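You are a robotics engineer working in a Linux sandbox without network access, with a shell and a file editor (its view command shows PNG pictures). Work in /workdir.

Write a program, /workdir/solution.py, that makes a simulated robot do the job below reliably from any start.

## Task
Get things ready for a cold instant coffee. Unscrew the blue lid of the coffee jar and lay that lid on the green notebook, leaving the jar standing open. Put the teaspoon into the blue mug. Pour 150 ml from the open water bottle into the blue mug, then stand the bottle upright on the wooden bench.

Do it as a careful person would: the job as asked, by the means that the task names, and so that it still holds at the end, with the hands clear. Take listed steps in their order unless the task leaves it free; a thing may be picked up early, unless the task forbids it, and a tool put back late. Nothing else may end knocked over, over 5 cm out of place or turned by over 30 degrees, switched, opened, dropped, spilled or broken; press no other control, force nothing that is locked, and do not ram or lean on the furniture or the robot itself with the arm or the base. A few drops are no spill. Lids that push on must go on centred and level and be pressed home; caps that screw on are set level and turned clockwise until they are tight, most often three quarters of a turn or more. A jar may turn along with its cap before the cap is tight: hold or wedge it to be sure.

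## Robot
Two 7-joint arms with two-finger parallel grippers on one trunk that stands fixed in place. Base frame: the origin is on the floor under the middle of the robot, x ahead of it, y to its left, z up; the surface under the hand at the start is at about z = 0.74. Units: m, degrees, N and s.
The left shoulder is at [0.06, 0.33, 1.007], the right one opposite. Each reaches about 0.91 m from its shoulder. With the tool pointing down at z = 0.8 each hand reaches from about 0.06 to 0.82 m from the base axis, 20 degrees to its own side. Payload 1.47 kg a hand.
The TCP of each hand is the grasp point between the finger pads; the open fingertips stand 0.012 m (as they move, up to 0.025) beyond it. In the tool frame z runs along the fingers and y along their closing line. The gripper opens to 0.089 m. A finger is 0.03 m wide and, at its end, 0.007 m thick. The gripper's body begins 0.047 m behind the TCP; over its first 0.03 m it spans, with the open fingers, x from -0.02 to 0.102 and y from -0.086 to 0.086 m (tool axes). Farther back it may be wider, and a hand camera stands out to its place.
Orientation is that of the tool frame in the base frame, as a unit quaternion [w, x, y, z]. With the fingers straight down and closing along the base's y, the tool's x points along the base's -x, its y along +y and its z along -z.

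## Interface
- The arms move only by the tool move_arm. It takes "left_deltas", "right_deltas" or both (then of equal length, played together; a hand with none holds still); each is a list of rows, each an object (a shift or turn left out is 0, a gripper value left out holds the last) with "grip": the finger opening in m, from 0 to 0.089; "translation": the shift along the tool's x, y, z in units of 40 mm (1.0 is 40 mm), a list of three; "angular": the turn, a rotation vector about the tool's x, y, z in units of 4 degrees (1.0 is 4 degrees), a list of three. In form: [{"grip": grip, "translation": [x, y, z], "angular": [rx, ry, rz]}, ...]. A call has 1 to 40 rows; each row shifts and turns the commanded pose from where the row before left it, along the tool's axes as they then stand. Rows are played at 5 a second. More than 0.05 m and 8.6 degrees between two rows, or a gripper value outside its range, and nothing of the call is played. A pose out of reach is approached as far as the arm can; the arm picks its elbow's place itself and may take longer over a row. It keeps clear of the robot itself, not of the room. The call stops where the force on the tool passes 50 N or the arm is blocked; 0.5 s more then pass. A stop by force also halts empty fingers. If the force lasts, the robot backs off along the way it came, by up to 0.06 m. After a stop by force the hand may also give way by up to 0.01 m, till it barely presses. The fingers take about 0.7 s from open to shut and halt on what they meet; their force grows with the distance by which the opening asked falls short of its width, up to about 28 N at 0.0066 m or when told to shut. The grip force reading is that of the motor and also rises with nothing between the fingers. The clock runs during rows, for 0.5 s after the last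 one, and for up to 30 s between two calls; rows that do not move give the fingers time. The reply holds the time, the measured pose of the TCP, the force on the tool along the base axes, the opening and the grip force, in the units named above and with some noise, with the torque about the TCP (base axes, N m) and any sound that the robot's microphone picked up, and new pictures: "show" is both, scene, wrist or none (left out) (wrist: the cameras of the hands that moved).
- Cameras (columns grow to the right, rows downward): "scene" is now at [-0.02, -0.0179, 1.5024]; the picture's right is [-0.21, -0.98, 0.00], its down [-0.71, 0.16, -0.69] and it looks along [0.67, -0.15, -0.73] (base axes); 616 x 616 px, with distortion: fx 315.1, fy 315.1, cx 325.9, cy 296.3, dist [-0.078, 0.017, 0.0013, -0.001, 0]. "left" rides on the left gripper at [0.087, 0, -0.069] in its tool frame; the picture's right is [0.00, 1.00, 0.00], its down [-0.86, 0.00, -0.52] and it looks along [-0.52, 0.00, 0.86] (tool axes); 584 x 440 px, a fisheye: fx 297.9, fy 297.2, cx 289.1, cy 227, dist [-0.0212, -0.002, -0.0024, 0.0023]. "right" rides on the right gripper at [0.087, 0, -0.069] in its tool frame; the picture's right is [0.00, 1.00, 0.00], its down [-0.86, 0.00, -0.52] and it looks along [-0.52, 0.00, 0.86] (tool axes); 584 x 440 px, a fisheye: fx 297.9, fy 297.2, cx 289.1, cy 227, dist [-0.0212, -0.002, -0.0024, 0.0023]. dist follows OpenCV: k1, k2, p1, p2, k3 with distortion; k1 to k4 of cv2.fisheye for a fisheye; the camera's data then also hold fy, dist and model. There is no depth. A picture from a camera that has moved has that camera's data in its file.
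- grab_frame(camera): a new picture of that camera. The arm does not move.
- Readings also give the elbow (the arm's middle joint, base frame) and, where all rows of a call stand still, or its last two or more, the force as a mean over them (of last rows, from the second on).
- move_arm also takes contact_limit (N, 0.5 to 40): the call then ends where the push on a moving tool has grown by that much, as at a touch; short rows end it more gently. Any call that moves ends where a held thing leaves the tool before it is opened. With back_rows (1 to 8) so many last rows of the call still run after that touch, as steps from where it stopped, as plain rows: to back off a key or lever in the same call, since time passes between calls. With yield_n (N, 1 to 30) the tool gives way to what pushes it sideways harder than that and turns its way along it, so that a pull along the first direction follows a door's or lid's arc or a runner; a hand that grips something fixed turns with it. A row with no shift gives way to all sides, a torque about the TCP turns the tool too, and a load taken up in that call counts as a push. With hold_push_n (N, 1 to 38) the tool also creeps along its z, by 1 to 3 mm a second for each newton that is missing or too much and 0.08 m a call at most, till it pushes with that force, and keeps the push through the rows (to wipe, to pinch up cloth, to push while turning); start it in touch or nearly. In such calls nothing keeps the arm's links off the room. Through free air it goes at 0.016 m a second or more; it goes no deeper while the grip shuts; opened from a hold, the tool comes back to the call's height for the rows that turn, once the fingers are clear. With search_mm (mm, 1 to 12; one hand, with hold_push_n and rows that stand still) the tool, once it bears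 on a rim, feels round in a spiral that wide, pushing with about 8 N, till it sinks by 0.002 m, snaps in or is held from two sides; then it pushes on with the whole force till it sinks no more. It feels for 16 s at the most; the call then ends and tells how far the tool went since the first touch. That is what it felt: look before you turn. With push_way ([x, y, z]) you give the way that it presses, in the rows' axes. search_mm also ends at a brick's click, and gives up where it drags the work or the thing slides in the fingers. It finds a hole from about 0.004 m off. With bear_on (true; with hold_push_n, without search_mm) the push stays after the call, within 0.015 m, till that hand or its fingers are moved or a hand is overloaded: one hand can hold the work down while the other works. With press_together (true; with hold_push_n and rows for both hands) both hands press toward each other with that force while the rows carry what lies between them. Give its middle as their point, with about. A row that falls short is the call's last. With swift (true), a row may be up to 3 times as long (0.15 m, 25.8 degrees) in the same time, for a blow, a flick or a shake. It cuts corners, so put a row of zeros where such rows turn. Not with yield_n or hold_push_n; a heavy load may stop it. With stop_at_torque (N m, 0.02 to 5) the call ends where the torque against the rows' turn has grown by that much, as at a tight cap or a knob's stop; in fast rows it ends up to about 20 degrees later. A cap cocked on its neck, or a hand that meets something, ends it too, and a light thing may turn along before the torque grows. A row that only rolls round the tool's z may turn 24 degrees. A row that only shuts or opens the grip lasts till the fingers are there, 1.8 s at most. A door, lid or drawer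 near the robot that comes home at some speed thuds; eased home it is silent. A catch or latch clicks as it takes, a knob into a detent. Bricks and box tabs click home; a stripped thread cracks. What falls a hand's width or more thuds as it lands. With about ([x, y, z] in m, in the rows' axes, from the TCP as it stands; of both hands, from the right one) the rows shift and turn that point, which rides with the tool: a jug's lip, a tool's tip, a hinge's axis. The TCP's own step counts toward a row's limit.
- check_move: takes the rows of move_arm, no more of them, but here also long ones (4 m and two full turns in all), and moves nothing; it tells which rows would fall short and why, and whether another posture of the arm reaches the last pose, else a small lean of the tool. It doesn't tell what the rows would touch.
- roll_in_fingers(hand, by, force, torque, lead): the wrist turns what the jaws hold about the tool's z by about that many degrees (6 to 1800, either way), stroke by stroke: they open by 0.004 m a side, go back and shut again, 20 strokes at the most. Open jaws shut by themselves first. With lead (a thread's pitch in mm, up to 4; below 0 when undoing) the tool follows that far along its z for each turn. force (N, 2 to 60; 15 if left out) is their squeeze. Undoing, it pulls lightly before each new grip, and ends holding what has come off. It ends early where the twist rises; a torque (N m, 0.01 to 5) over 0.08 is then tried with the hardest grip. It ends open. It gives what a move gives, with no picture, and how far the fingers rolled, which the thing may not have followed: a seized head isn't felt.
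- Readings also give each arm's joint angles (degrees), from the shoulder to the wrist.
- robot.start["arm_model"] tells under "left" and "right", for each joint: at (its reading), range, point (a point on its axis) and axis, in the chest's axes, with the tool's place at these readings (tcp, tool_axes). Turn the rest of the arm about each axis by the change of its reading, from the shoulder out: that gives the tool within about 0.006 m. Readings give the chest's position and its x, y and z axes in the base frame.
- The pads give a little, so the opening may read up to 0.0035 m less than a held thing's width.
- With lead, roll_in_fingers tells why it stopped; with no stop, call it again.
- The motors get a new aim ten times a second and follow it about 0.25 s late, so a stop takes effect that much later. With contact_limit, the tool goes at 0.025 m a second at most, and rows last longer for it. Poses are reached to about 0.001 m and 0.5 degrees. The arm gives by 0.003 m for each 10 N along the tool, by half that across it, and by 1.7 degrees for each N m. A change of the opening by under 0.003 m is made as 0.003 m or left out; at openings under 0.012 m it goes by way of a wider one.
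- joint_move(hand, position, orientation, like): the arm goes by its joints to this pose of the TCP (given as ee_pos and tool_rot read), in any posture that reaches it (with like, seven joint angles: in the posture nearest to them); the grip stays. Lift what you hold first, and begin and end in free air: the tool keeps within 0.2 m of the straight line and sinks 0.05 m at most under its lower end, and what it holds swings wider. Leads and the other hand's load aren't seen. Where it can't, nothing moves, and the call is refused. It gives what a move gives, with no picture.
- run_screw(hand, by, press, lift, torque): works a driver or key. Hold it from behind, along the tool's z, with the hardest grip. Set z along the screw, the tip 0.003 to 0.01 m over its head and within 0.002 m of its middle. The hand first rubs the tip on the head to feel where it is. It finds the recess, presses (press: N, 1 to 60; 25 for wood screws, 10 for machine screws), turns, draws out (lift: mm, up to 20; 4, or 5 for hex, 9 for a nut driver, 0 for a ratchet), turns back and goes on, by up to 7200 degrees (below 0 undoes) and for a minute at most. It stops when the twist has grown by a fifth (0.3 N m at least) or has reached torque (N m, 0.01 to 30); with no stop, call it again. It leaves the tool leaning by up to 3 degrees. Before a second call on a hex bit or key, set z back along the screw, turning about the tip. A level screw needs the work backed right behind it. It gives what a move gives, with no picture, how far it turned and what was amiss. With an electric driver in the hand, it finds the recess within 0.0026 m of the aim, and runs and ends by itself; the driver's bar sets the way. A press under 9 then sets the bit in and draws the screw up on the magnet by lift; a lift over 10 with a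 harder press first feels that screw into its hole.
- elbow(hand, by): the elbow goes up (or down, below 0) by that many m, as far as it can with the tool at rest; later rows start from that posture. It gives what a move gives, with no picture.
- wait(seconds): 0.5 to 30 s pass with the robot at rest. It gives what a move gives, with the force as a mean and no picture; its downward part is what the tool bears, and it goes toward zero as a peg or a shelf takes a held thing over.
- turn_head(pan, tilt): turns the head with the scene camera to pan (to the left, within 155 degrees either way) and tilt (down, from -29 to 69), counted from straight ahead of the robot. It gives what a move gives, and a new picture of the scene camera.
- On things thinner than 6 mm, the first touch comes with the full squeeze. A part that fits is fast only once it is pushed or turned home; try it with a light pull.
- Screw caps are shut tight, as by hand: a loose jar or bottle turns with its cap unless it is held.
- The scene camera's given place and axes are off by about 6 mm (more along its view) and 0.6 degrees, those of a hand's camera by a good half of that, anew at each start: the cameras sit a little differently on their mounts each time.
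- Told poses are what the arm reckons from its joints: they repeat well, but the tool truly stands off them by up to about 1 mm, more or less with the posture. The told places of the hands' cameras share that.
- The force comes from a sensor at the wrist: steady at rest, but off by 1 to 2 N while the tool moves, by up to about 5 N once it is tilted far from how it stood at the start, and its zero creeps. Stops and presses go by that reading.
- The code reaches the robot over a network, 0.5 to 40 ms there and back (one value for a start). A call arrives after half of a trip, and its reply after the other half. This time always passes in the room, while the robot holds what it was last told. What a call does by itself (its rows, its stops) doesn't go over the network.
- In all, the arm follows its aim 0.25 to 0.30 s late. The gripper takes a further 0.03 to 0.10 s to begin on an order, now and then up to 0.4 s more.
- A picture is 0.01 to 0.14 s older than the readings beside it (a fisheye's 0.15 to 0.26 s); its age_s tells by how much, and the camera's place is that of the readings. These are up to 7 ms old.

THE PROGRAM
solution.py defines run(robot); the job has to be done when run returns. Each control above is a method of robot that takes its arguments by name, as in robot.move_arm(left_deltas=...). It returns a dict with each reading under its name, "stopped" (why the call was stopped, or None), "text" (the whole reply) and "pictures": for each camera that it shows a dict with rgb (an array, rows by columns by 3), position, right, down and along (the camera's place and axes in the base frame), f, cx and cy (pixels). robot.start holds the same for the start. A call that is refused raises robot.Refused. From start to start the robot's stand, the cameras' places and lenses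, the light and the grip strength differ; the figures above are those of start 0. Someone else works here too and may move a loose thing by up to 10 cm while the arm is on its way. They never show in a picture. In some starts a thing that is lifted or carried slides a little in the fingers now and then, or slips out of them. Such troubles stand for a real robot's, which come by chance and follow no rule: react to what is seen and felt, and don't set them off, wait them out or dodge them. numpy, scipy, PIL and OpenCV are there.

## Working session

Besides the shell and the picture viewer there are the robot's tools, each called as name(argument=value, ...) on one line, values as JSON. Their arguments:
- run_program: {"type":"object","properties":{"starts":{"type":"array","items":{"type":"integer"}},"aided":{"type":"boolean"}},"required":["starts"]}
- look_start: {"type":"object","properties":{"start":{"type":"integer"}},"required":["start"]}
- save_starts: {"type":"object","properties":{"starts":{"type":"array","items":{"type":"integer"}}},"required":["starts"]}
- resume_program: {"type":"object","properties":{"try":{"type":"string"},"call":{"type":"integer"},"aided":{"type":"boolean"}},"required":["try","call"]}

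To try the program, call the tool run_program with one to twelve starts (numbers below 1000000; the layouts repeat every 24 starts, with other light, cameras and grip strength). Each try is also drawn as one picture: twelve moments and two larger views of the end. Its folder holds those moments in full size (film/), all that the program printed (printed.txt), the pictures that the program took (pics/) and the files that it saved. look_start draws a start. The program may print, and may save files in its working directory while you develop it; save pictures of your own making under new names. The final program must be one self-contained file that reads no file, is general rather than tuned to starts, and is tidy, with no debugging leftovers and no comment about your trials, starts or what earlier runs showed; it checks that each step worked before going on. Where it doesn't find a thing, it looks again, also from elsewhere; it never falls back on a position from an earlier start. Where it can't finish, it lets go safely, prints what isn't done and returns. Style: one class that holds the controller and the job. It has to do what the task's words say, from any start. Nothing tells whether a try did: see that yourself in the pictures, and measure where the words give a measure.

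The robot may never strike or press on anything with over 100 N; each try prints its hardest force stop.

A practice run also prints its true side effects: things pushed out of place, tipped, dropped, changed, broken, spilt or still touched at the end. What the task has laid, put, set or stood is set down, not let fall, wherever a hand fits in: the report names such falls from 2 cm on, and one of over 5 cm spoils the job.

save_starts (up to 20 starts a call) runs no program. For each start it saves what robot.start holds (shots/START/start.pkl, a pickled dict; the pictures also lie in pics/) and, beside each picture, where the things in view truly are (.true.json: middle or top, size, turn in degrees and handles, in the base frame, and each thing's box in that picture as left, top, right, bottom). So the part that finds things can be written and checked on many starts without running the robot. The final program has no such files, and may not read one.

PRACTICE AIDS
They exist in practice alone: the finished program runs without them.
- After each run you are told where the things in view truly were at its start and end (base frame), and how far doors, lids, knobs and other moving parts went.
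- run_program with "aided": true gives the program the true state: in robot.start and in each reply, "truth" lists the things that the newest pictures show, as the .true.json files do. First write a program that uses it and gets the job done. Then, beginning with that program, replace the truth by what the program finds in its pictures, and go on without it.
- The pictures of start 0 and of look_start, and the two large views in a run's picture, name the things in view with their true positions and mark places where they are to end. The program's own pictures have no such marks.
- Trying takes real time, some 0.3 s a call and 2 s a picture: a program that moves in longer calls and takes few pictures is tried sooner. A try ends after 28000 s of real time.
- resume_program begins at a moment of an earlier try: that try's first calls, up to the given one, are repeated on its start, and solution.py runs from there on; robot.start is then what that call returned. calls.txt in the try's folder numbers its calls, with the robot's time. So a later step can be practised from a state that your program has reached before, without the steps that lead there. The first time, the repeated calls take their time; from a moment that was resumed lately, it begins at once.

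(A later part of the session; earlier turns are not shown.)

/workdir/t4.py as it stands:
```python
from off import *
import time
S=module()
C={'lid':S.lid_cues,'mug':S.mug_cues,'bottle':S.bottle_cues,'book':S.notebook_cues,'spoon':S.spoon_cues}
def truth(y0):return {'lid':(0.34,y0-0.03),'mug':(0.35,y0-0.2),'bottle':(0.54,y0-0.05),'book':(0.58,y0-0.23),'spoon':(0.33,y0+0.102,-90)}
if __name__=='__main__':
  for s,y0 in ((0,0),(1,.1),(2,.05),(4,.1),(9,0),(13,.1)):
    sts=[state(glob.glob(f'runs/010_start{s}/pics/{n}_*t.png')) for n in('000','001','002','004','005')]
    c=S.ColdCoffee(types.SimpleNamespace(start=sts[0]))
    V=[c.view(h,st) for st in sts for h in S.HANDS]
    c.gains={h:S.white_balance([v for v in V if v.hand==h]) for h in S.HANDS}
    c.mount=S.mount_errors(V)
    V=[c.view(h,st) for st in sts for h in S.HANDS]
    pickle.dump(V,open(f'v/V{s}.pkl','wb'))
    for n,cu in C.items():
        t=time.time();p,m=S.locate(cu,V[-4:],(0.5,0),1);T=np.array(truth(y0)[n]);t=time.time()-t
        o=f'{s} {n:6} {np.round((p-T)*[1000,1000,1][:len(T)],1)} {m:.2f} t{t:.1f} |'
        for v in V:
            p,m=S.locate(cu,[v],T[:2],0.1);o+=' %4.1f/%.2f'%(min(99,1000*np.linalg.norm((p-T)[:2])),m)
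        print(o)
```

View /workdir/v/a.png

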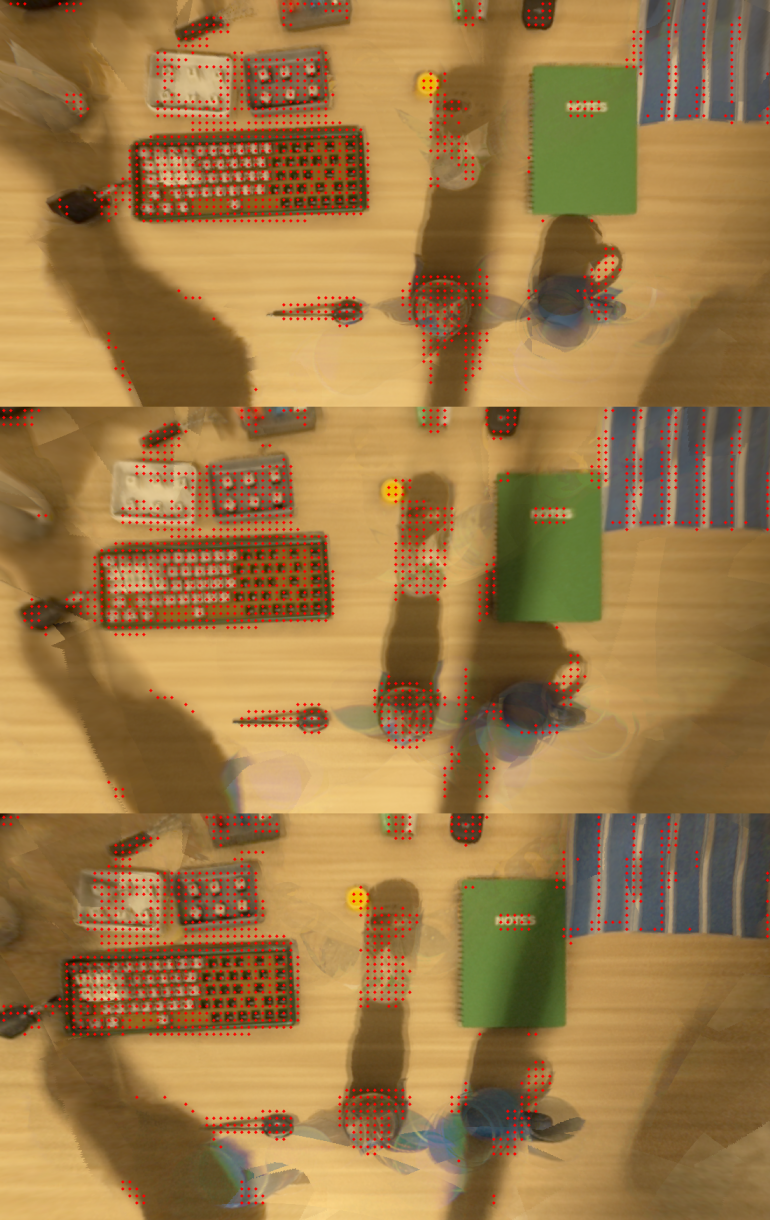

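```bash
cd /workdir && ls && cat src/a_head.py
```

```text
base.py
cal1.py
cal2.py
cam.py
col.py
devtail.py
e1.py
e2.py
e3.py
e4.py
e5.py
e6.py
e7.py
k1.py
k2.py
k3.py
mk.sh
mont.py
off.py
pics
runs
shots
solution.py
src
start0
t1.py
t2.py
t3.py
t4.py
t5.py
t6.py
t7.py
t8.py
tab.py
v
vv.py
x1.py
x2.py
"""Cold instant coffee: open the jar, put the spoon into the mug and pour 150 ml of water."""
import itertools
from types import SimpleNamespace

import cv2
import numpy as np
from scipy.optimize import least_squares
from scipy.spatial import cKDTree
from scipy.spatial.transform import Rotation

HANDS = ("left", "right")
BENCH = 0.74
OPEN = 0.089
UP = np.array([0.0, 0.0, 1.0])
WOOD = np.array([180.0, 124.0, 52.0])
# Layers of a picture: log of blue/red, log of green/red, log of brightness, strength of edges.
TINT, GREEN, LIGHT, EDGE = range(4)


# ---------------------------------------------------------------- geometry

def turn(axis, degrees):
    return Rotation.from_euler(axis, degrees, degrees=True).as_matrix()


def aim(azimuth, pitch):
    """Tool axes with the fingers toward azimuth, pitched down, the camera on top."""
    return turn("z", azimuth) @ turn("y", pitch) @ np.array([[0, 0, 1], [0, -1, 0], [1, 0, 0]])


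def heading(azimuth):
    return turn("z", azimuth)[:, 0]


def at(place, z):
    return np.array([place[0], place[1], z])


def shifted(pose, by):
    return pose[0] + by, pose[1]


def ramp(value, low, high):
    return np.clip((value - low) / (high - low), 0, 1)


def grid(xs, ys):
    return np.stack(np.meshgrid(xs, ys, indexing="ij"), -1)


def lifted(xy, z):
    return np.concatenate([xy, np.broadcast_to(z, xy.shape[:-1])[..., None]], -1)


def between(poses, step, angle):
    """The poses of a path of straight legs, at most step and angle apart, without its first."""
    for (p0, r0), (p1, r1) in zip(poses, poses[1:]):
        swing = Rotation.from_matrix(r0.T @ r1).as_rotvec()
        count = int(max(np.linalg.norm(p1 - p0) / step, np.degrees(np.linalg.norm(swing)) / angle)) + 1
        for part in np.arange(1, count + 1) / count:
            yield p0 + part * (p1 - p0), r0 @ Rotation.from_rotvec(part * swing).as_matrix()


def rows_along(poses, step, angle):
    path = [poses[0], *between(poses, step, angle)]
    return [{"translation": (r0.T @ (p1 - p0) / 0.04).tolist(),
             "angular": (Rotation.from_matrix(r0.T @ r1).as_rotvec(degrees=True) / 4).tolist()}
            for (p0, r0), (p1, r1) in zip(path, path[1:])]


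def box(*spans):
    """Points on the faces of a box."""
    ticks = [np.linspace(low, high, int(abs(high - low) / 0.016) + 2) for low, high in spans]
    points = np.array(list(itertools.product(*ticks)))
    return points[np.isclose(points[:, :, None], np.array(spans)).any((1, 2))]


def fingertip(gap):
    """How far the fingertips stand beyond the TCP."""
    return 0.024 - 0.012 * (gap / OPEN) ** 2


def tube(radii, heights):
    """Points on rings about the z axis."""
    angles = np.radians(np.arange(0, 360, 20))
    return np.array([[r * np.cos(a), r * np.sin(a), z] for r, z in np.broadcast(radii, heights) for a in angles])


def hand_parts(gap):
    """Convex parts of a hand as points in its tool frame; its own camera sees the first seven."""
    tip, half = fingertip(gap), gap / 2
    jaw = [box((-0.015, 0.015), (half, half + 0.008), (tip - 0.045, tip)),
           box((-0.018, 0.018), (half, half + 0.016), (tip - 0.06, tip - 0.04)),
           box((-0.02, 0.02), (half, max(half + 0.042, 0.055)), (-0.08, tip - 0.062))]
    return jaw + [part * [1, -1, 1] for part in jaw] + [
        box((-0.03, 0.03), (-0.052, 0.052), (-0.075, -0.055)),
        box((0.04, 0.105), (-0.016, 0.016), (-0.11, -0.058)),
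        tube(0.053, np.linspace(-0.15, -0.075, 6)),
        tube(0.048, np.linspace(-0.3, -0.15, 9))]


# ---------------------------------------------------------------- pictures

def project(view, points):
    """Pixels of base-frame points in a fisheye picture."""
    local = (points - view.place) @ view.axes.T
    across = np.hypot(local[..., 0], local[..., 1]) + 1e-9
    angle = np.arctan2(across, local[..., 2])
    bent = angle * np.polyval([*view.lens[::-1], 1], np.minimum(angle, 1.5) ** 2)
    return (local[..., :2] * (bent / across)[..., None] * view.focal + view.centre).astype(np.float32)


def sample(view, points, image=None):
    """Layers of a picture at a 2-D array of points; NaN where they are not seen."""
    return cv2.remap(view.layers if image is None else image, project(view, points), None,
                     cv2.INTER_LINEAR, borderValue=(np.nan,) * 4)


def landmarks(view):
    """Features of the bench top: their places, descriptors and rays in the camera's axes."""
    corner = np.array([0.2, -0.5])
    points = lifted(corner + 0.001 * grid(np.arange(650), np.arange(1050)), BENCH + 0.005)
    light = sample(view, points)[..., LIGHT]
    rays = points - view.place
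    usable = np.isfinite(light) & (-rays[..., 2] > 0.55 * np.linalg.norm(rays, axis=-1))
    usable = cv2.erode(usable.astype(np.uint8), np.ones((15, 15)))
    image = np.clip(np.exp(0.6 * np.nan_to_num(light)) * 9, 0, 255).astype(np.uint8)
    keys, marks = cv2.SIFT_create(contrastThreshold=0.015).detectAndCompute(image, usable)
    small = [i for i, key in enumerate(keys) if key.size < 14]
    places = lifted(corner + 0.001 * np.array([keys[i].pt[::-1] for i in small]), BENCH + 0.005)
    rays = (places - view.place) @ view.axes.T
    return places, marks[small], rays / np.linalg.norm(rays, axis=1, keepdims=True)


def mount_errors(views):
    """Shift and turn of each hand's camera on its mount that make the rays of matched features meet."""
    found = [landmarks(view) for view in views]
    pairs = []
    for i, j in itertools.combinations(range(len(views)), 2):
        near = np.linalg.norm(found[i][0][:, None] - found[j][0], axis=-1) < 0.025
        for match in cv2.BFMatcher().knnMatch(found[i][1], found[j][1], 2, near.astype(np.uint8)):
            if len(match) == 2 and match[0].distance < min(0.7 * match[1].distance, 200):
                pairs.append((i, j, found[i][2][match[0].queryIdx], found[j][2][match[0].trainIdx]))
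    first, second, first_rays, second_rays = map(np.array, zip(*pairs))
    owner = [HANDS.index(view.hand) for view in views]
    told_places = np.array([view.place for view in views])
    told_axes = np.array([view.axes for view in views])
    spread = np.array([0.003] * 3 + [0.006] * 3)

    def misses(x):
        x = x.reshape(-1, 6) * spread
        error = x[owner] + 0.2 * x[2:]
        places = told_places + np.einsum("ni,nij->nj", error[:, :3], told_axes)
        axes = Rotation.from_rotvec(error[:, 3:]).as_matrix() @ told_axes
        normal = np.cross(np.einsum("ni,nij->nj", first_rays, axes[first]),
                          np.einsum("ni,nij->nj", second_rays, axes[second]))
        return 1000 * ((places[first] - places[second]) * normal).sum(1) / np.linalg.norm(normal, axis=1)

    x = np.zeros(6 * (2 + len(views)))
    for scale in (4, 2, 1, 0.6, 0.6):
        weight = 0.7 / np.hypot(1, misses(x) / scale)
        x = least_squares(lambda y: np.concatenate([weight * misses(y), y]), x, max_nfev=3).x
    return dict(zip(HANDS, x[:12].reshape(2, 6) * spread))


def white_balance(views):
    """Gains that give the lit bench its known colour in one camera's pictures."""
    points = lifted(grid(np.arange(0.23, 0.7, 0.01), np.arange(-0.35, 0.45, 0.01)), BENCH)
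    pixels = np.concatenate([sample(view, points, view.rgb).reshape(-1, 3) for view in views])
    pixels = pixels[pixels.max(1) < 250]
    return WOOD / np.median(pixels[pixels[:, 1] > np.median(pixels[:, 1])], 0)
```

```bash
cd /workdir && cat src/b_find.py
```

```text
# ---------------------------------------------------------------- what the things look like
# A cue function takes a view, an array of supposed places and the width of its probes. It gives,
# for each place, a row of marks up to 1 that tell how well the picture bears that place out.

LID_RADIUS, LID_HEIGHT, JAR_TOP = 0.033, 0.026, 0.906
MUG_RADIUS, MUG_TOP = 0.039, 0.835
BOTTLE_RADIUS, BOTTLE_TOP = 0.032, 0.953
NOTEBOOK_TOP = 0.753
NEAR, FAR, SIDES = np.arange(-75, 76, 15), np.arange(105, 256, 15), np.array([[-90], [90]])


def around(view, places, radius, z, degrees):
    """Layers on circles about upright axes; 0 degrees faces the camera and 90 is on the outline."""
    radius, z, angle = (a.ravel() for a in np.broadcast_arrays(radius, z, np.radians(degrees)))
    offset = (view.place[:2] - places[:, :2]) @ [[1], [1j]]
    skew = np.minimum(radius / np.abs(offset), 0.9)
    spoke = (np.cos(angle) + skew + 1j * np.sqrt(1 - skew ** 2) * np.sin(angle)) / (1 + skew * np.cos(angle))
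    spoke = radius * spoke * offset / np.abs(offset)
    return sample(view, lifted(places[:, None, :2] + np.stack([spoke.real, spoke.imag], -1), z))


def step(view, places, radius, z, degrees, out, up):
    """Layers just within a circular edge, less those just beyond it."""
    return (around(view, places, radius - out, z - up, degrees)
            - around(view, places, radius + out, z + up, degrees))


def lid_cues(view, places, width, top=JAR_TOP):
    edges = [step(view, places, LID_RADIUS, top, FAR if view.place[2] > top else NEAR, width, width),
             step(view, places, LID_RADIUS, top - np.array([0.005, 0.012, 0.02]), SIDES, 1.4 * width, 0),
             step(view, places, LID_RADIUS, top - LID_HEIGHT, NEAR, width, -width)]
    fill = around(view, places, np.array([[0.008], [0.022]]), top - 0.008, np.arange(0, 360, 45))
    return [np.tanh(np.hstack(edges)[..., TINT] / 0.8), ramp(fill[..., TINT], -0.5, -0.1)]


def mug_cues(view, places, width):
    outline = [step(view, places, MUG_RADIUS + 0.0005, MUG_TOP, FAR, width, width),
               step(view, places, MUG_RADIUS + 0.0005, np.array([0.78, 0.795, 0.81, 0.825]), SIDES, 1.4 * width, 0)]
    rim = step(view, places, MUG_RADIUS - 0.003, MUG_TOP, NEAR, width, -width)
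    wall = around(view, places, MUG_RADIUS, np.array([[0.785], [0.81]]), NEAR[2:-2])
    mouth = around(view, places, 0.025, MUG_TOP, np.arange(0, 360, 45))
    return [np.tanh(np.hstack(outline)[..., TINT] / 0.35), np.tanh(-rim[..., TINT] / 0.5),
            ramp(wall[..., TINT], -1.0, -0.6), ramp(mouth[..., TINT], -0.1, -0.5)]


def bottle_cues(view, places, width):
    ring = around(view, places, 0.0155, 0.9385, NEAR)
    beside = [around(view, places, 0.0155 + 3 * width, 0.9385, SIDES), around(view, places, 0.017, 0.927, NEAR[3:-3])]
    orange = np.hstack([ramp(ring[..., TINT], -1.3, -1.7), ramp(np.hstack(beside)[..., TINT], -1.7, -1.3)])
    hem = step(view, places, BOTTLE_RADIUS, 0.8005, NEAR, width, -width)
    sides = step(view, places, BOTTLE_RADIUS, np.array([0.81, 0.82, 0.83, 0.84]), SIDES, 1.4 * width, 0)
    label = around(view, places, BOTTLE_RADIUS, np.array([[0.826], [0.84]]), NEAR[1:-1:2])
    return [2 * orange - 1, np.tanh(hem[..., GREEN] / 0.15),
            np.tanh(np.abs(sides[..., GREEN]) / 0.1 + np.abs(sides[..., LIGHT]) / 0.4),
            ramp(label[..., TINT], -1.35, -0.95) * ramp(label[..., TINT], -0.2, -0.45)]


def notebook_cues(view, places, _width):
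    cover = around(view, places, np.array([[0.03], [0.06], [0.085], [0.1]]), NOTEBOOK_TOP, np.arange(0, 360, 20))
    return [ramp(cover[..., GREEN], -0.15, 0.1) * ramp(cover[..., TINT], -0.1, -0.35)]


def spoon_cues(view, places, width):
    """A spoon's place is the middle of its bowl and the azimuth from its handle to its bowl."""
    def probe(along, across, z):
        along, across, z = (a.ravel() for a in np.broadcast_arrays(along, across, z))
        spoke = (along + 1j * across) * np.exp(1j * np.radians(places[:, 2:]))
        return sample(view, lifted(places[:, None, :2] + np.stack([spoke.real, spoke.imag], -1), z))

    def outline(inner, outer, beside):
        return np.tanh(np.abs(inner - outer)[..., LIGHT] / 0.25) + 0.5 * inner[..., EDGE] - 1.5 * beside[..., EDGE]

    angles = np.radians(np.arange(-150, 151, 20))
    bowl = [probe((0.022 + grown) * np.cos(angles), (0.0148 + grown) * np.sin(angles), 0.751)
            for grown in (-width, width, 0.016)]
    along = np.linspace(-0.036, -0.114, 10)
    z = np.interp(along, [-0.118, -0.022], [0.743, 0.754])
    half = np.interp(along, [-0.118, -0.022], [0.0045, 0.003])
    handle = [probe(along, np.array([[-1], [1]]) * (half + grown), z) for grown in (-width, width, 0.016)]
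    return [outline(*bowl) / 1.5, outline(*handle) / 1.5]


def rate(cues, views, places, width):
    """Mark of each place: the weakest kind of cue counts most, and what is out of sight counts little."""
    kinds = [np.hstack(kind) for kind in zip(*(cues(view, places, width) for view in views))]
    marks = [np.nansum(kind, 1) / np.maximum(np.isfinite(kind).sum(1), 0.5 * kind.shape[1]) for kind in kinds]
    return 0.65 * np.mean(marks, 0) + 0.35 * np.min(marks, 0)


def best_place(cues, views, places):
    """The best of the supposed places, refined, and its mark."""
    marks = rate(cues, views, places, 0.003)
    size = places.shape[1]
    offsets = np.array(list(itertools.product(range(-2, 3), repeat=size))) * [1, 1, 700][:size]
    for kept, spacing, width in ((16, 0.0017, 0.002), (4, 0.0008, 0.0013), (1, 0.0004, 0.0013)):
        places = (places[np.argsort(-marks)[:kept], None] + spacing * offsets).reshape(-1, size)
        marks = rate(cues, views, places, width)
    place = np.average(places, 0, np.exp((marks - marks.max()) / 0.01))
    return place, rate(cues, views, place[None], 0.002)[0]


def locate(cues, views, middle, reach):
    """Searches the square of that reach about a point for a thing; gives its place and mark."""
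    xs, ys = (np.arange(max(c - reach, low), min(c + reach, high), 0.005)
              for c, low, high in zip(middle, (0.21, -0.48), (0.78, 0.5)))
    places = grid(xs, ys).reshape(-1, 2)
    if cues is spoon_cues:
        def bowl_cues(*args):
            return spoon_cues(*args)[:1]
        bowls = places[np.argsort(-rate(bowl_cues, views, lifted(places, 0.0), 0.003))[:300]]
        places = np.array([[*bowl, azimuth] for bowl in bowls for azimuth in range(-180, 180, 4)])
    return best_place(cues, views, places)


def handle_azimuth(views, mug):
    """Where the mug's handle points: its blue bow lies in a plane through the mug's axis."""
    azimuths = np.arange(-180, 180, 5)
    bow = np.array([[0.052, 0.818], [0.062, 0.815], [0.069, 0.807], [0.072, 0.795], [0.069, 0.783], [0.06, 0.773]])
    points = np.array([[at(mug, z) + r * heading(azimuth) for r, z in bow] for azimuth in azimuths])
    blue = np.hstack([ramp(sample(view, points)[..., TINT], -1.0, -0.3) for view in views])
    marks = blue - np.maximum(np.roll(blue, 4, 0), np.roll(blue, -4, 0))
    return azimuths[np.argmax(np.nansum(marks, 1) / (np.isfinite(marks).sum(1) + 3))]


def clutter(views):
    """Middles of the 1 cm cells of the bench where edges crowd in all pictures: low things lie there."""
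    points = lifted(grid(np.arange(0.22, 0.78, 0.002), np.arange(-0.5, 0.6, 0.002)), BENCH + 0.015)
    crowding = []
    for view in views:
        light = np.log(np.exp(sample(view, points)[..., LIGHT]) + 25)
        edges = np.hypot(*np.gradient(light)) > 0.06
        crowding.append(np.where(np.isfinite(light), cv2.blur(1.0 * edges, (17, 17)), np.nan))
    crowding = np.array(crowding)[:, 2::5, 2::5]
    return points[2::5, 2::5][(crowding > 0.3).sum(0) > 0.6 * np.isfinite(crowding).sum(0) + 0.5][:, :2]


CUES = {"jar": lid_cues, "mug": mug_cues, "bottle": bottle_cues, "notebook": notebook_cues, "spoon": spoon_cues}
```

```bash
cd /workdir && cat src/m_core.py && cat devtail.py && cat mk.sh && cat x2.py && cat off.py
```

```text
class ColdCoffee:
    def __init__(self, robot):
        self.robot = robot
        self.state = robot.start
        self.mount = {hand: np.zeros(6) for hand in HANDS}
        self.gains = {hand: np.ones(3) for hand in HANDS}
        self.load = {hand: np.empty((0, 3)) for hand in HANDS}

    # ------------------------------------------------------------ readings

    def pose(self, hand, state=None):
        state = state or self.state
        w, x, y, z = state[hand + "_tool_rot"]
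        return np.array(state[hand + "_ee_pos"], float), Rotation.from_quat([x, y, z, w]).as_matrix()

    def gap(self, hand):
        return self.state[hand + "_finger_gap"]

    def view(self, hand, state):
        """A hand camera's picture with its corrected pose; what the hands hide is blanked out."""
        picture = state["pictures"][hand]
        axes = Rotation.from_matrix([picture[name] for name in ("right", "down", "along")]).as_matrix()
        view = SimpleNamespace(
            hand=hand, lens=picture["dist"][:4],
            place=picture["position"] + self.mount[hand][:3] @ axes,
            axes=Rotation.from_rotvec(self.mount[hand][3:]).as_matrix() @ axes,
            focal=np.array([picture["f"], picture["fy"]]), centre=np.array([picture["cx"], picture["cy"]]),
            rgb=(picture["rgb"] * self.gains[hand]).astype(np.float32))
        height, width = view.rgb.shape[:2]
        hidden = np.ones((height, width), np.uint8)
        cv2.circle(hidden, (width // 2, height // 2), int(1.03 * picture["f"]), 0, -1)
        for owner in HANDS:
            place, tool = self.pose(owner, state)
            parts = hand_parts(state[owner + "_finger_gap"])
            for part in parts[:7] if owner == hand else parts:
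                points = part @ tool.T + place
                points = points[(points - view.place) @ view.axes[2] > 0.005]
                if len(points):
                    cv2.fillConvexPoly(hidden, cv2.convexHull(project(view, points).astype(np.int32)), 1)
        view.rgb[cv2.dilate(hidden, np.ones((7, 7))) > 0] = np.nan
        red, green, blue = cv2.split(np.log(cv2.GaussianBlur(view.rgb, (5, 5), 0.8) + 3))
        light = (red + 2 * green + blue) / 4
        edge = np.hypot(cv2.Sobel(light, -1, 1, 0), cv2.Sobel(light, -1, 0, 1)) / 8
        edge = cv2.GaussianBlur(ramp(edge, 0.02, 0.08), (3, 3), 0)
        view.layers = cv2.merge([blue - red, green - red, light, edge])
        return view

    # ------------------------------------------------------------ plain moves

    def play(self, rows, **options):
        """Plays lists of rows, one for each hand named; tells why the arm stopped, if it did."""
        count = max(map(len, rows.values()))
        for first in range(0, count, 40):
            deltas = {hand + "_deltas": (own + [{}] * (count - len(own)))[first:first + 40]
                      for hand, own in rows.items()}
            self.state = self.robot.move_arm(**deltas, **options)
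            if self.state["stopped"]:
                return self.state["stopped"]
        return None

    def move(self, hand, *poses, step=0.03, angle=6, **options):
        return self.play({hand: rows_along([self.pose(hand), *poses], step, angle)}, **options)

    def grip(self, hand, gap):
        self.play({hand: [{"grip": gap}]})
        return self.gap(hand)

    def snapshot(self, *hands):
        self.play({hand: [{}, {}] for hand in hands}, show="wrist")
        return self.state

    def look(self, *hands):
        state = self.snapshot(*hands)
        return [self.view(hand, state) for hand in hands]

    def calibrate(self):
        """Looks over the bench with both hands and works out each camera's mount error and colour cast."""
        shots = [self.state]
        for y, z, azimuth, pitch in ((0.2, 1.03, 150, 75), (0.22, 1.02, 55, 58), (0.23, 1.01, 90, 35)):
            self.play({hand: rows_along([self.pose(hand), (np.array([0.43, side * y, z]),
                                                           aim(-side * azimuth, pitch))], 0.03, 6)
                       for hand, side in zip(HANDS, (1, -1))})
            shots.append(self.snapshot(*HANDS))
        views = [self.view(hand, shot) for shot in shots for hand in HANDS]
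        self.gains = {hand: white_balance([view for view in views if view.hand == hand]) for hand in HANDS}
        self.mount = mount_errors(views)
        return [self.view(hand, shot) for shot in shots for hand in HANDS]


# ---- development recorder
import pickle as _pk
np.set_printoptions(precision=4,suppress=True,linewidth=170)
class _Rec:
    def __init__(s,r): s.r=r;s.start=r.start;s.Refused=r.Refused;s.log=[];s.n=0;s.keep('start',{},r.start)
    def keep(s,name,k,st):
        d={a:b for a,b in st.items() if a not in('pictures','arm_model')}
        d['pictures']={h:{a:b for a,b in p.items() if a!='rgb'} for h,p in st.get('pictures',{}).items()}
        d['call']=name;d['n']=s.n;d['opts']={a:(b if 'deltas' not in a else len(b)) for a,b in k.items()};s.log.append(d)
    def __getattr__(s,name):
        def f(**k):
            st=getattr(s.r,name)(**k);s.n+=1;s.keep(name,k,st);return st
        return f
    def save(s,**extra): _pk.dump((s.log,extra),open('log.pkl','wb'))
def run(robot):
    r=_Rec(robot);c=Dev(r)
    try: c.go()
    finally: r.save(mount=c.mount,gains=c.gains,extra=getattr(c,'extra',None))
#!/bin/bash
cat src/*.py "$1" devtail.py > solution.py

class Dev(ColdCoffee):
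    def go(s):
        s.calibrate()
        for h in HANDS:
            s.state=s.robot.elbow(hand=h,by=0.3);print(s.state[h+'_joint angles'],s.state[h+'_elbow'],s.state['text'][-200:])
        print(s.move('right',(np.array([0.66,-0.15,1.08]),aim(0,0))),s.pose('right'))
        print(s.move('left',(np.array([0.52,0.04,1.07]),aim(-90,-10))),s.pose('left'))
        s.look('left')
        s.grip('right',0.03);s.look('left')
        print(s.move('right',(np.array([0.66,-0.15,1.08]),aim(0,0)@turn('z',90))),s.pose('right'))
        s.look('left')
        s.grip('right',0.065);s.look('left')
        s.grip('right',0.089);s.look('left')
        print(s.robot.check_move(left_deltas=[{'translation':[0,0,20],'angular':[0,0,0]}]))
# offline helpers: rebuild states from saved pictures
import json,glob,pickle,cv2,numpy as np,importlib.util,sys,types,os
from scipy.spatial.transform import Rotation
np.set_printoptions(precision=4,suppress=True,linewidth=180)
def module(parts=None):
    m=types.ModuleType('s');src=''.join(open(f).read() for f in sorted(glob.glob('/workdir/src/*.py')))
    exec(compile(src,'src','exec'),m.__dict__);return m
CT=np.array([[0,1,0],[-0.8557,0,-0.5175],[-0.5175,0,0.8557]])
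def pic(f):
    f=f.replace('.png','');d=json.load(open(f+'.json'));d['rgb']=cv2.imread(f+'.png')[...,::-1].copy();return d
def state(files,gap=0.0888):
    st={'pictures':{}}
    for h,y in(('left',2),('right',-2)):
        st[h+'_ee_pos']=[0,y,3];st[h+'_tool_rot']=[1,0,0,0];st[h+'_finger_gap']=gap
    for f in files:
        h='left' if 'left' in os.path.basename(f) else 'right';d=pic(f);st['pictures'][h]=d
        M=np.array([d['right'],d['down'],d['along']]);R=Rotation.from_matrix(M.T@CT)
        st[h+'_ee_pos']=np.array(d['position'])-R.apply([0.087,0,-0.069]);x,y,z,w=R.as_quat();st[h+'_tool_rot']=[w,x,y,z]
    return st
def show(v,g=0.6):return (255*np.clip(np.nan_to_num(v.rgb,nan=0)/255,0,1)**g).astype(np.uint8)[...,::-1].copy()
def replay(run,S):
    """returns controller with the run's calibration and the list of states that have pictures"""
    log,ex=pickle.load(open(f'{run}/log.pkl','rb'))
    files={h:sorted(glob.glob(f'{run}/pics/*_{h}.png')) for h in('left','right')};k={'left':0,'right':0};out=[]
    for st in log:
        for h in('left','right'):
            if h in st['pictures']:
                while np.abs(np.array(json.load(open(files[h][k[h]][:-3]+'json'))['position'])-st['pictures'][h]['position']).max()>2e-4:k[h]+=1
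                st['pictures'][h]['rgb']=cv2.imread(files[h][k[h]])[...,::-1].copy();st['pictures'][h]['file']=files[h][k[h]];k[h]+=1
        if st['pictures']:out.append(st)
    c=S.ColdCoffee(types.SimpleNamespace(start=log[0]));c.mount=ex['mount'];c.gains=ex['gains'];c.log=log;c.extra=ex.get('extra')
    return c,out
def sideview(S,v,rgb,ax,z0=0.73,z1=0.965,w=0.05,res=0.00025,gam=0.55,prof=None):
    d=np.array([ax[0]-v.place[0],ax[1]-v.place[1],0]);d/=np.linalg.norm(d);r=np.array([d[1],-d[0],0])
    u=np.arange(-w,w,res);z=np.arange(z1,z0,-res)
    X=np.array([ax[0],ax[1],0])+u[None,:,None]*r+z[:,None,None]*np.array([0,0,1])
    im=(255*(cv2.remap(rgb,S.project(v,X),None,cv2.INTER_CUBIC)/255.)**gam).astype(np.uint8)[...,::-1].copy()
    for zz in np.arange(np.ceil(z0*100)/100,z1,0.01):
        y=int(round((z1-zz)/res));cv2.putText(im,'%.2f'%zz,(2,y+4),0,0.35,(0,255,255),1)
        for uu in np.arange(-0.04,0.041,0.01): cv2.circle(im,(int(round((uu+w)/res)),y),1,(0,0,255),-1)
    return im
def unroll(S,v,rgb,ax,rad,z0,z1,res=0.00025,span=80,gam=0.55,far=False):
    a0=np.arctan2(v.place[1]-ax[1],v.place[0]-ax[0])+(np.pi if far else 0)
    a=a0+np.radians(np.linspace(-span,span,300));z=np.arange(z1,z0,-res);r=rad(z) if callable(rad) else rad+0*z
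    X=np.stack(np.broadcast_arrays(ax[0]+r[:,None]*np.cos(a),ax[1]+r[:,None]*np.sin(a),z[:,None]),-1)
    im=(255*(cv2.remap(rgb,S.project(v,X),None,cv2.INTER_CUBIC)/255.)**gam).astype(np.uint8)[...,::-1].copy()
    for zz in np.arange(np.ceil(z0*100)/100,z1,0.01):
        y=int(round((z1-zz)/res));cv2.putText(im,'%.2f'%zz,(2,y+4),0,0.35,(0,255,255),1)
        for x in(75,150,225):cv2.circle(im,(x,y),1,(0,0,255),-1)
    return im
def topview(S,v,rgb,ctr,z,w=0.05,res=0.00025,gam=0.5,circles=()):
    u=np.arange(w,-w,-res);X=S.lifted(S.grid(u,u)+ctr,z)
    im=(255*(cv2.remap(rgb,S.project(v,X),None,cv2.INTER_CUBIC)/255.)**gam).astype(np.uint8)[...,::-1].copy()
    for r in circles:
        for a in np.radians(np.arange(0,360,15)):cv2.circle(im,(int(round((w+r*np.cos(a))/res)),int(round((w+r*np.sin(a))/res))),1,(0,0,255),-1)
    return im
```

View /workdir/start0/pics/000_scene.png

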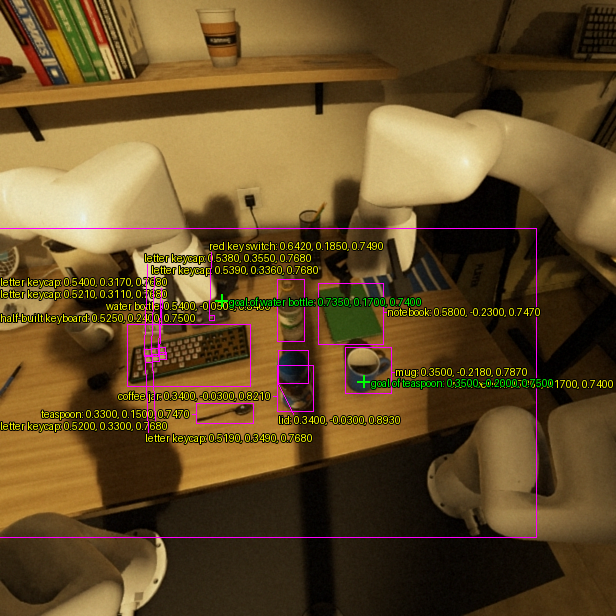

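```bash
cd /workdir && ls runs && cat t8.py | head -60 && cat k3.py | head -70 && cat base.py | head -80 && cat mont.py
```

```text
004_start24
005_start2
006_start2
007_start2
008_start2
009_start2
010_start0
010_start1
010_start13
010_start2
010_start4
010_start9
011_start0
012_start0
from t4 import *
ims=[]
for s,y0 in ((0,0),(2,.05),(13,.1)):
    V=pickle.load(open(f'v/V{s}.pkl','rb'))
    V=V[:4]+V[-4:]
    print(S.handle_azimuth(V,np.array(truth(y0)['mug'])),[S.handle_azimuth([v],np.array(truth(y0)['mug'])) for v in V])
    P=S.lifted(S.grid(np.arange(0.78,0.2,-0.001),np.arange(0.6,-0.5,-0.001)),0.75)
    im=np.nan_to_num(np.nanmedian([S.sample(v,P,v.rgb) for v in V],0));im=(255*np.clip(im/255,0,1)**0.6).astype(np.uint8)[...,::-1].copy()
    for x,y in S.clutter(V):cv2.circle(im,(int((0.6-y)*1000),int((0.78-x)*1000)),2,(0,0,255),-1)
    ims.append(im)
cv2.imwrite('v/a.png',np.vstack(ims))
from off import *
from base import Arm
S=module()
np.set_printoptions(precision=0)
s0=pickle.load(open('shots/0/start.pkl','rb'))
A={h:Arm(s0['arm_model'][h],np.array(s0['chest position']),s0['chest axes']) for h in('left','right')}
def family(h,p,R,q0):
    a=A[h];rng=a.rng.copy();a.rng=a.rng.copy();a.rng[6]=[-400,400];a.rng[3]=[-3,200]
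    out=[]
    q=a.ik(p,R,q0,200)
    if q is not None:
      for sgn in(1,-1):
        r=q.copy();prev=None
        for i in range(40):
            x,Q,P,Ax=a.fk(r);J=np.vstack([np.cross(Ax,x-P).T,Ax.T]);n=np.linalg.svd(J)[2][-1]
            n*=sgn if prev is None else np.sign(n@prev);prev=n
            out.append((P[3].copy(),r.copy()))
            r=a.ik(p,R,r+n*6)
            if r is None:break
    a.rng=rng
    return out
if __name__=='__main__':
  for y0 in(0,0.1):
    for az in(-60,-75,-90,-105,-120):
        for back in(0,0.11):
            R=S.aim(az,2);p=np.array([0.34,y0-0.03,0.812])-back*R[:,2]
            f=family('left',p,R,[14.5,-14.9,-26.2,136.1,48.8,76.8,-120.7])
            if not f: print(y0,az,back,'none');continue
            e,q=max(f,key=lambda t:t[0][2]);ok=[t for t in f if t[1][6]>-170 and t[1][3]<174]
            b=max(ok,key=lambda t:t[0][2]) if ok else None
            print(y0,az,back,'top',q,e*100,'| within limits',None if b is None else (b[1],b[0]*100))
import numpy as np, cv2, pickle, os, sys, time
from scipy.spatial.transform import Rotation as Rot
np.set_printoptions(precision=4,suppress=True,linewidth=160)
def quat_R(q): return Rot.from_quat([q[1],q[2],q[3],q[0]]).as_matrix()
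def R_quat(R):
    x,y,z,w=Rot.from_matrix(R).as_quat(); return [float(w),float(x),float(y),float(z)]
def rot(axis,deg): 
    a=np.array(axis,float); return Rot.from_rotvec(a/np.linalg.norm(a)*np.radians(deg)).as_matrix()
def frame(z,x):
    z=np.array(z,float);z/=np.linalg.norm(z);x=np.array(x,float);x=x-z*(x@z);x/=np.linalg.norm(x)
    return np.column_stack([x,np.cross(z,x),z])
DOWN=frame([0,0,-1],[-1,0,0])
def side(az,pitch=0):
    a=np.radians(az);p=np.radians(pitch)
    return frame([np.cos(a)*np.cos(p),np.sin(a)*np.cos(p),-np.sin(p)],[0,0,1])
class Arm:
    def __init__(s,m,chest,axes):
        C=np.array(axes).T
        s.at=np.array(m['at']);s.rng=np.array(m['range'])
        s.pt=np.array(m['point'])@C.T+chest; s.ax=np.array(m['axis'])@C.T; s.ax/=np.linalg.norm(s.ax,axis=1)[:,None]
        s.tcp=C@np.array(m['tcp'])+chest; s.R=Rot.from_matrix(C@np.array(m['tool_axes']).T).as_matrix()
    def fk(s,q):
        R=np.eye(3);t=np.zeros(3);P=[];A=[]
        Rs=Rot.from_rotvec(s.ax*np.radians(q-s.at)[:,None]).as_matrix()
        for i in range(7):
            P.append(R@s.pt[i]+t);A.append(R@s.ax[i])
            t=t+R@(s.pt[i]-Rs[i]@s.pt[i]);R=R@Rs[i]
        return R@s.tcp+t,R@s.R,np.array(P),np.array(A)
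    def ik(s,p,R,q0,it=60):
        q=np.array(q0,float)
        for _ in range(it):
            x,Q,P,A=s.fk(q)
            e=np.r_[p-x,0.3*Rot.from_matrix(R@Q.T).as_rotvec()]
            if np.linalg.norm(e)<2e-4: return q
            J=np.vstack([np.cross(A,x-P).T,0.3*A.T])
            dq=np.degrees(J.T@np.linalg.solve(J@J.T+1e-4*np.eye(6),e))
            dq*=min(1,15/np.abs(dq).max())
            q=np.clip(q+dq,s.rng[:,0]+3,s.rng[:,1]-3)
        return None
class Bot:
    def __init__(s,robot):
        s.r=robot;s.last=robot.start;s.n=0
    def pose(s,h): return np.array(s.last[h+'_ee_pos']),quat_R(s.last[h+'_tool_rot'])
    def call(s,name,**k):
        s.last=getattr(s.r,name)(**k);s.n+=1
        return s.last
    def rows(s,p,R,p1,R1,step=0.04,ang=7,grip=None):
        rv=Rot.from_matrix(R.T@R1).as_rotvec();n=int(max(1,np.ceil(np.linalg.norm(p1-p)/step),np.ceil(np.degrees(np.linalg.norm(rv))/ang)))
        out=[]
        for i in range(n):
            Ri=R@Rot.from_rotvec(rv*i/n).as_matrix()
            row={'translation':list(map(float,Ri.T@(p1-p)/n/0.04)),'angular':list(map(float,np.degrees(rv)/n/4))}
            if grip is not None: row['grip']=grip
            out.append(row)
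        return out
    def go(s,h,p1,R1=None,step=0.04,ang=7,grip=None,**k):
        p,R=s.pose(h)
        if R1 is None:R1=R
        rows=s.rows(p,R,np.array(p1,float),R1,step,ang,grip)
        for i in range(0,len(rows),40):
            r=s.call('move_arm',**{h+'_deltas':rows[i:i+40]},**k)
            if r['stopped']: print('STOP',r['stopped']);break
        p,R=s.pose(h)
        print(s.n,h,'at',p,'err',np.round((p-p1)*1000,1),round(np.degrees(Rot.from_matrix(R.T@R1).magnitude()),2),'q',r[h+'_joint angles'],'F',r[h+'_ft_force'],'T',r[h+'_ft_torque'],'gap',r[h+'_finger_gap'],'t',r['time'])
        return r
    def grip(s,h,g,**k):
        r=s.call('move_arm',**{h+'_deltas':[{'grip':g}]},**k)
        print(s.n,h,'grip',g,r[h+'_finger_gap'],r[h+'_grip_force'],'F',r[h+'_ft_force'],'T',r[h+'_ft_torque'],r['stopped']);return r
    def snap(s,c):
        r=s.r.grab_frame(camera=c);s.n+=1;return r
def pourpose(M,paz,th,G,lipz,back=0.013):
    Rb=rot([0,0,1],paz)@rot([0,1,0],th)
    d=np.array([np.cos(np.radians(paz)),np.sin(np.radians(paz)),0])
    lip=np.array([M[0],M[1],lipz])-d*back
    mouth=lip-Rb@np.array([0.011,0,0])
    return mouth+Rb@G[0],Rb@G[1]
def at(p,z,d=(0,0)):return np.array([p[0]+d[0],p[1]+d[1],z])
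def still(b,h,n=3,**k):
    r=b.call('move_arm',**{h+'_deltas':[{}]*n},**k);print('still',b.n,r['time'],r[h+'_mean force'],r[h+'_ft_torque'],r[h+'_ee_pos']);return r
def weigh(b,h,s=2):
import sys,cv2,numpy as np
def mont(files,cols,out,scale=1.0):
    ims=[cv2.imread(f) for f in files]
    ims=[cv2.resize(i,None,fx=scale,fy=scale,interpolation=cv2.INTER_AREA if scale<1 else cv2.INTER_CUBIC) for i in ims]
    h=max(i.shape[0] for i in ims);w=max(i.shape[1] for i in ims)
    rows=(len(ims)+cols-1)//cols
    M=np.zeros((h*rows,w*cols,3),np.uint8)
    for k,i in enumerate(ims):
        M[k//cols*h:k//cols*h+i.shape[0],k%cols*w:k%cols*w+i.shape[1]]=i
        cv2.putText(M,files[k][-30:],(k%cols*w+3,k//cols*h+14),0,0.45,(0,255,255),1)
    cv2.imwrite(out,M)
if __name__=='__main__':
    mont(sys.argv[4:],int(sys.argv[2]),sys.argv[1],float(sys.argv[3]))
```

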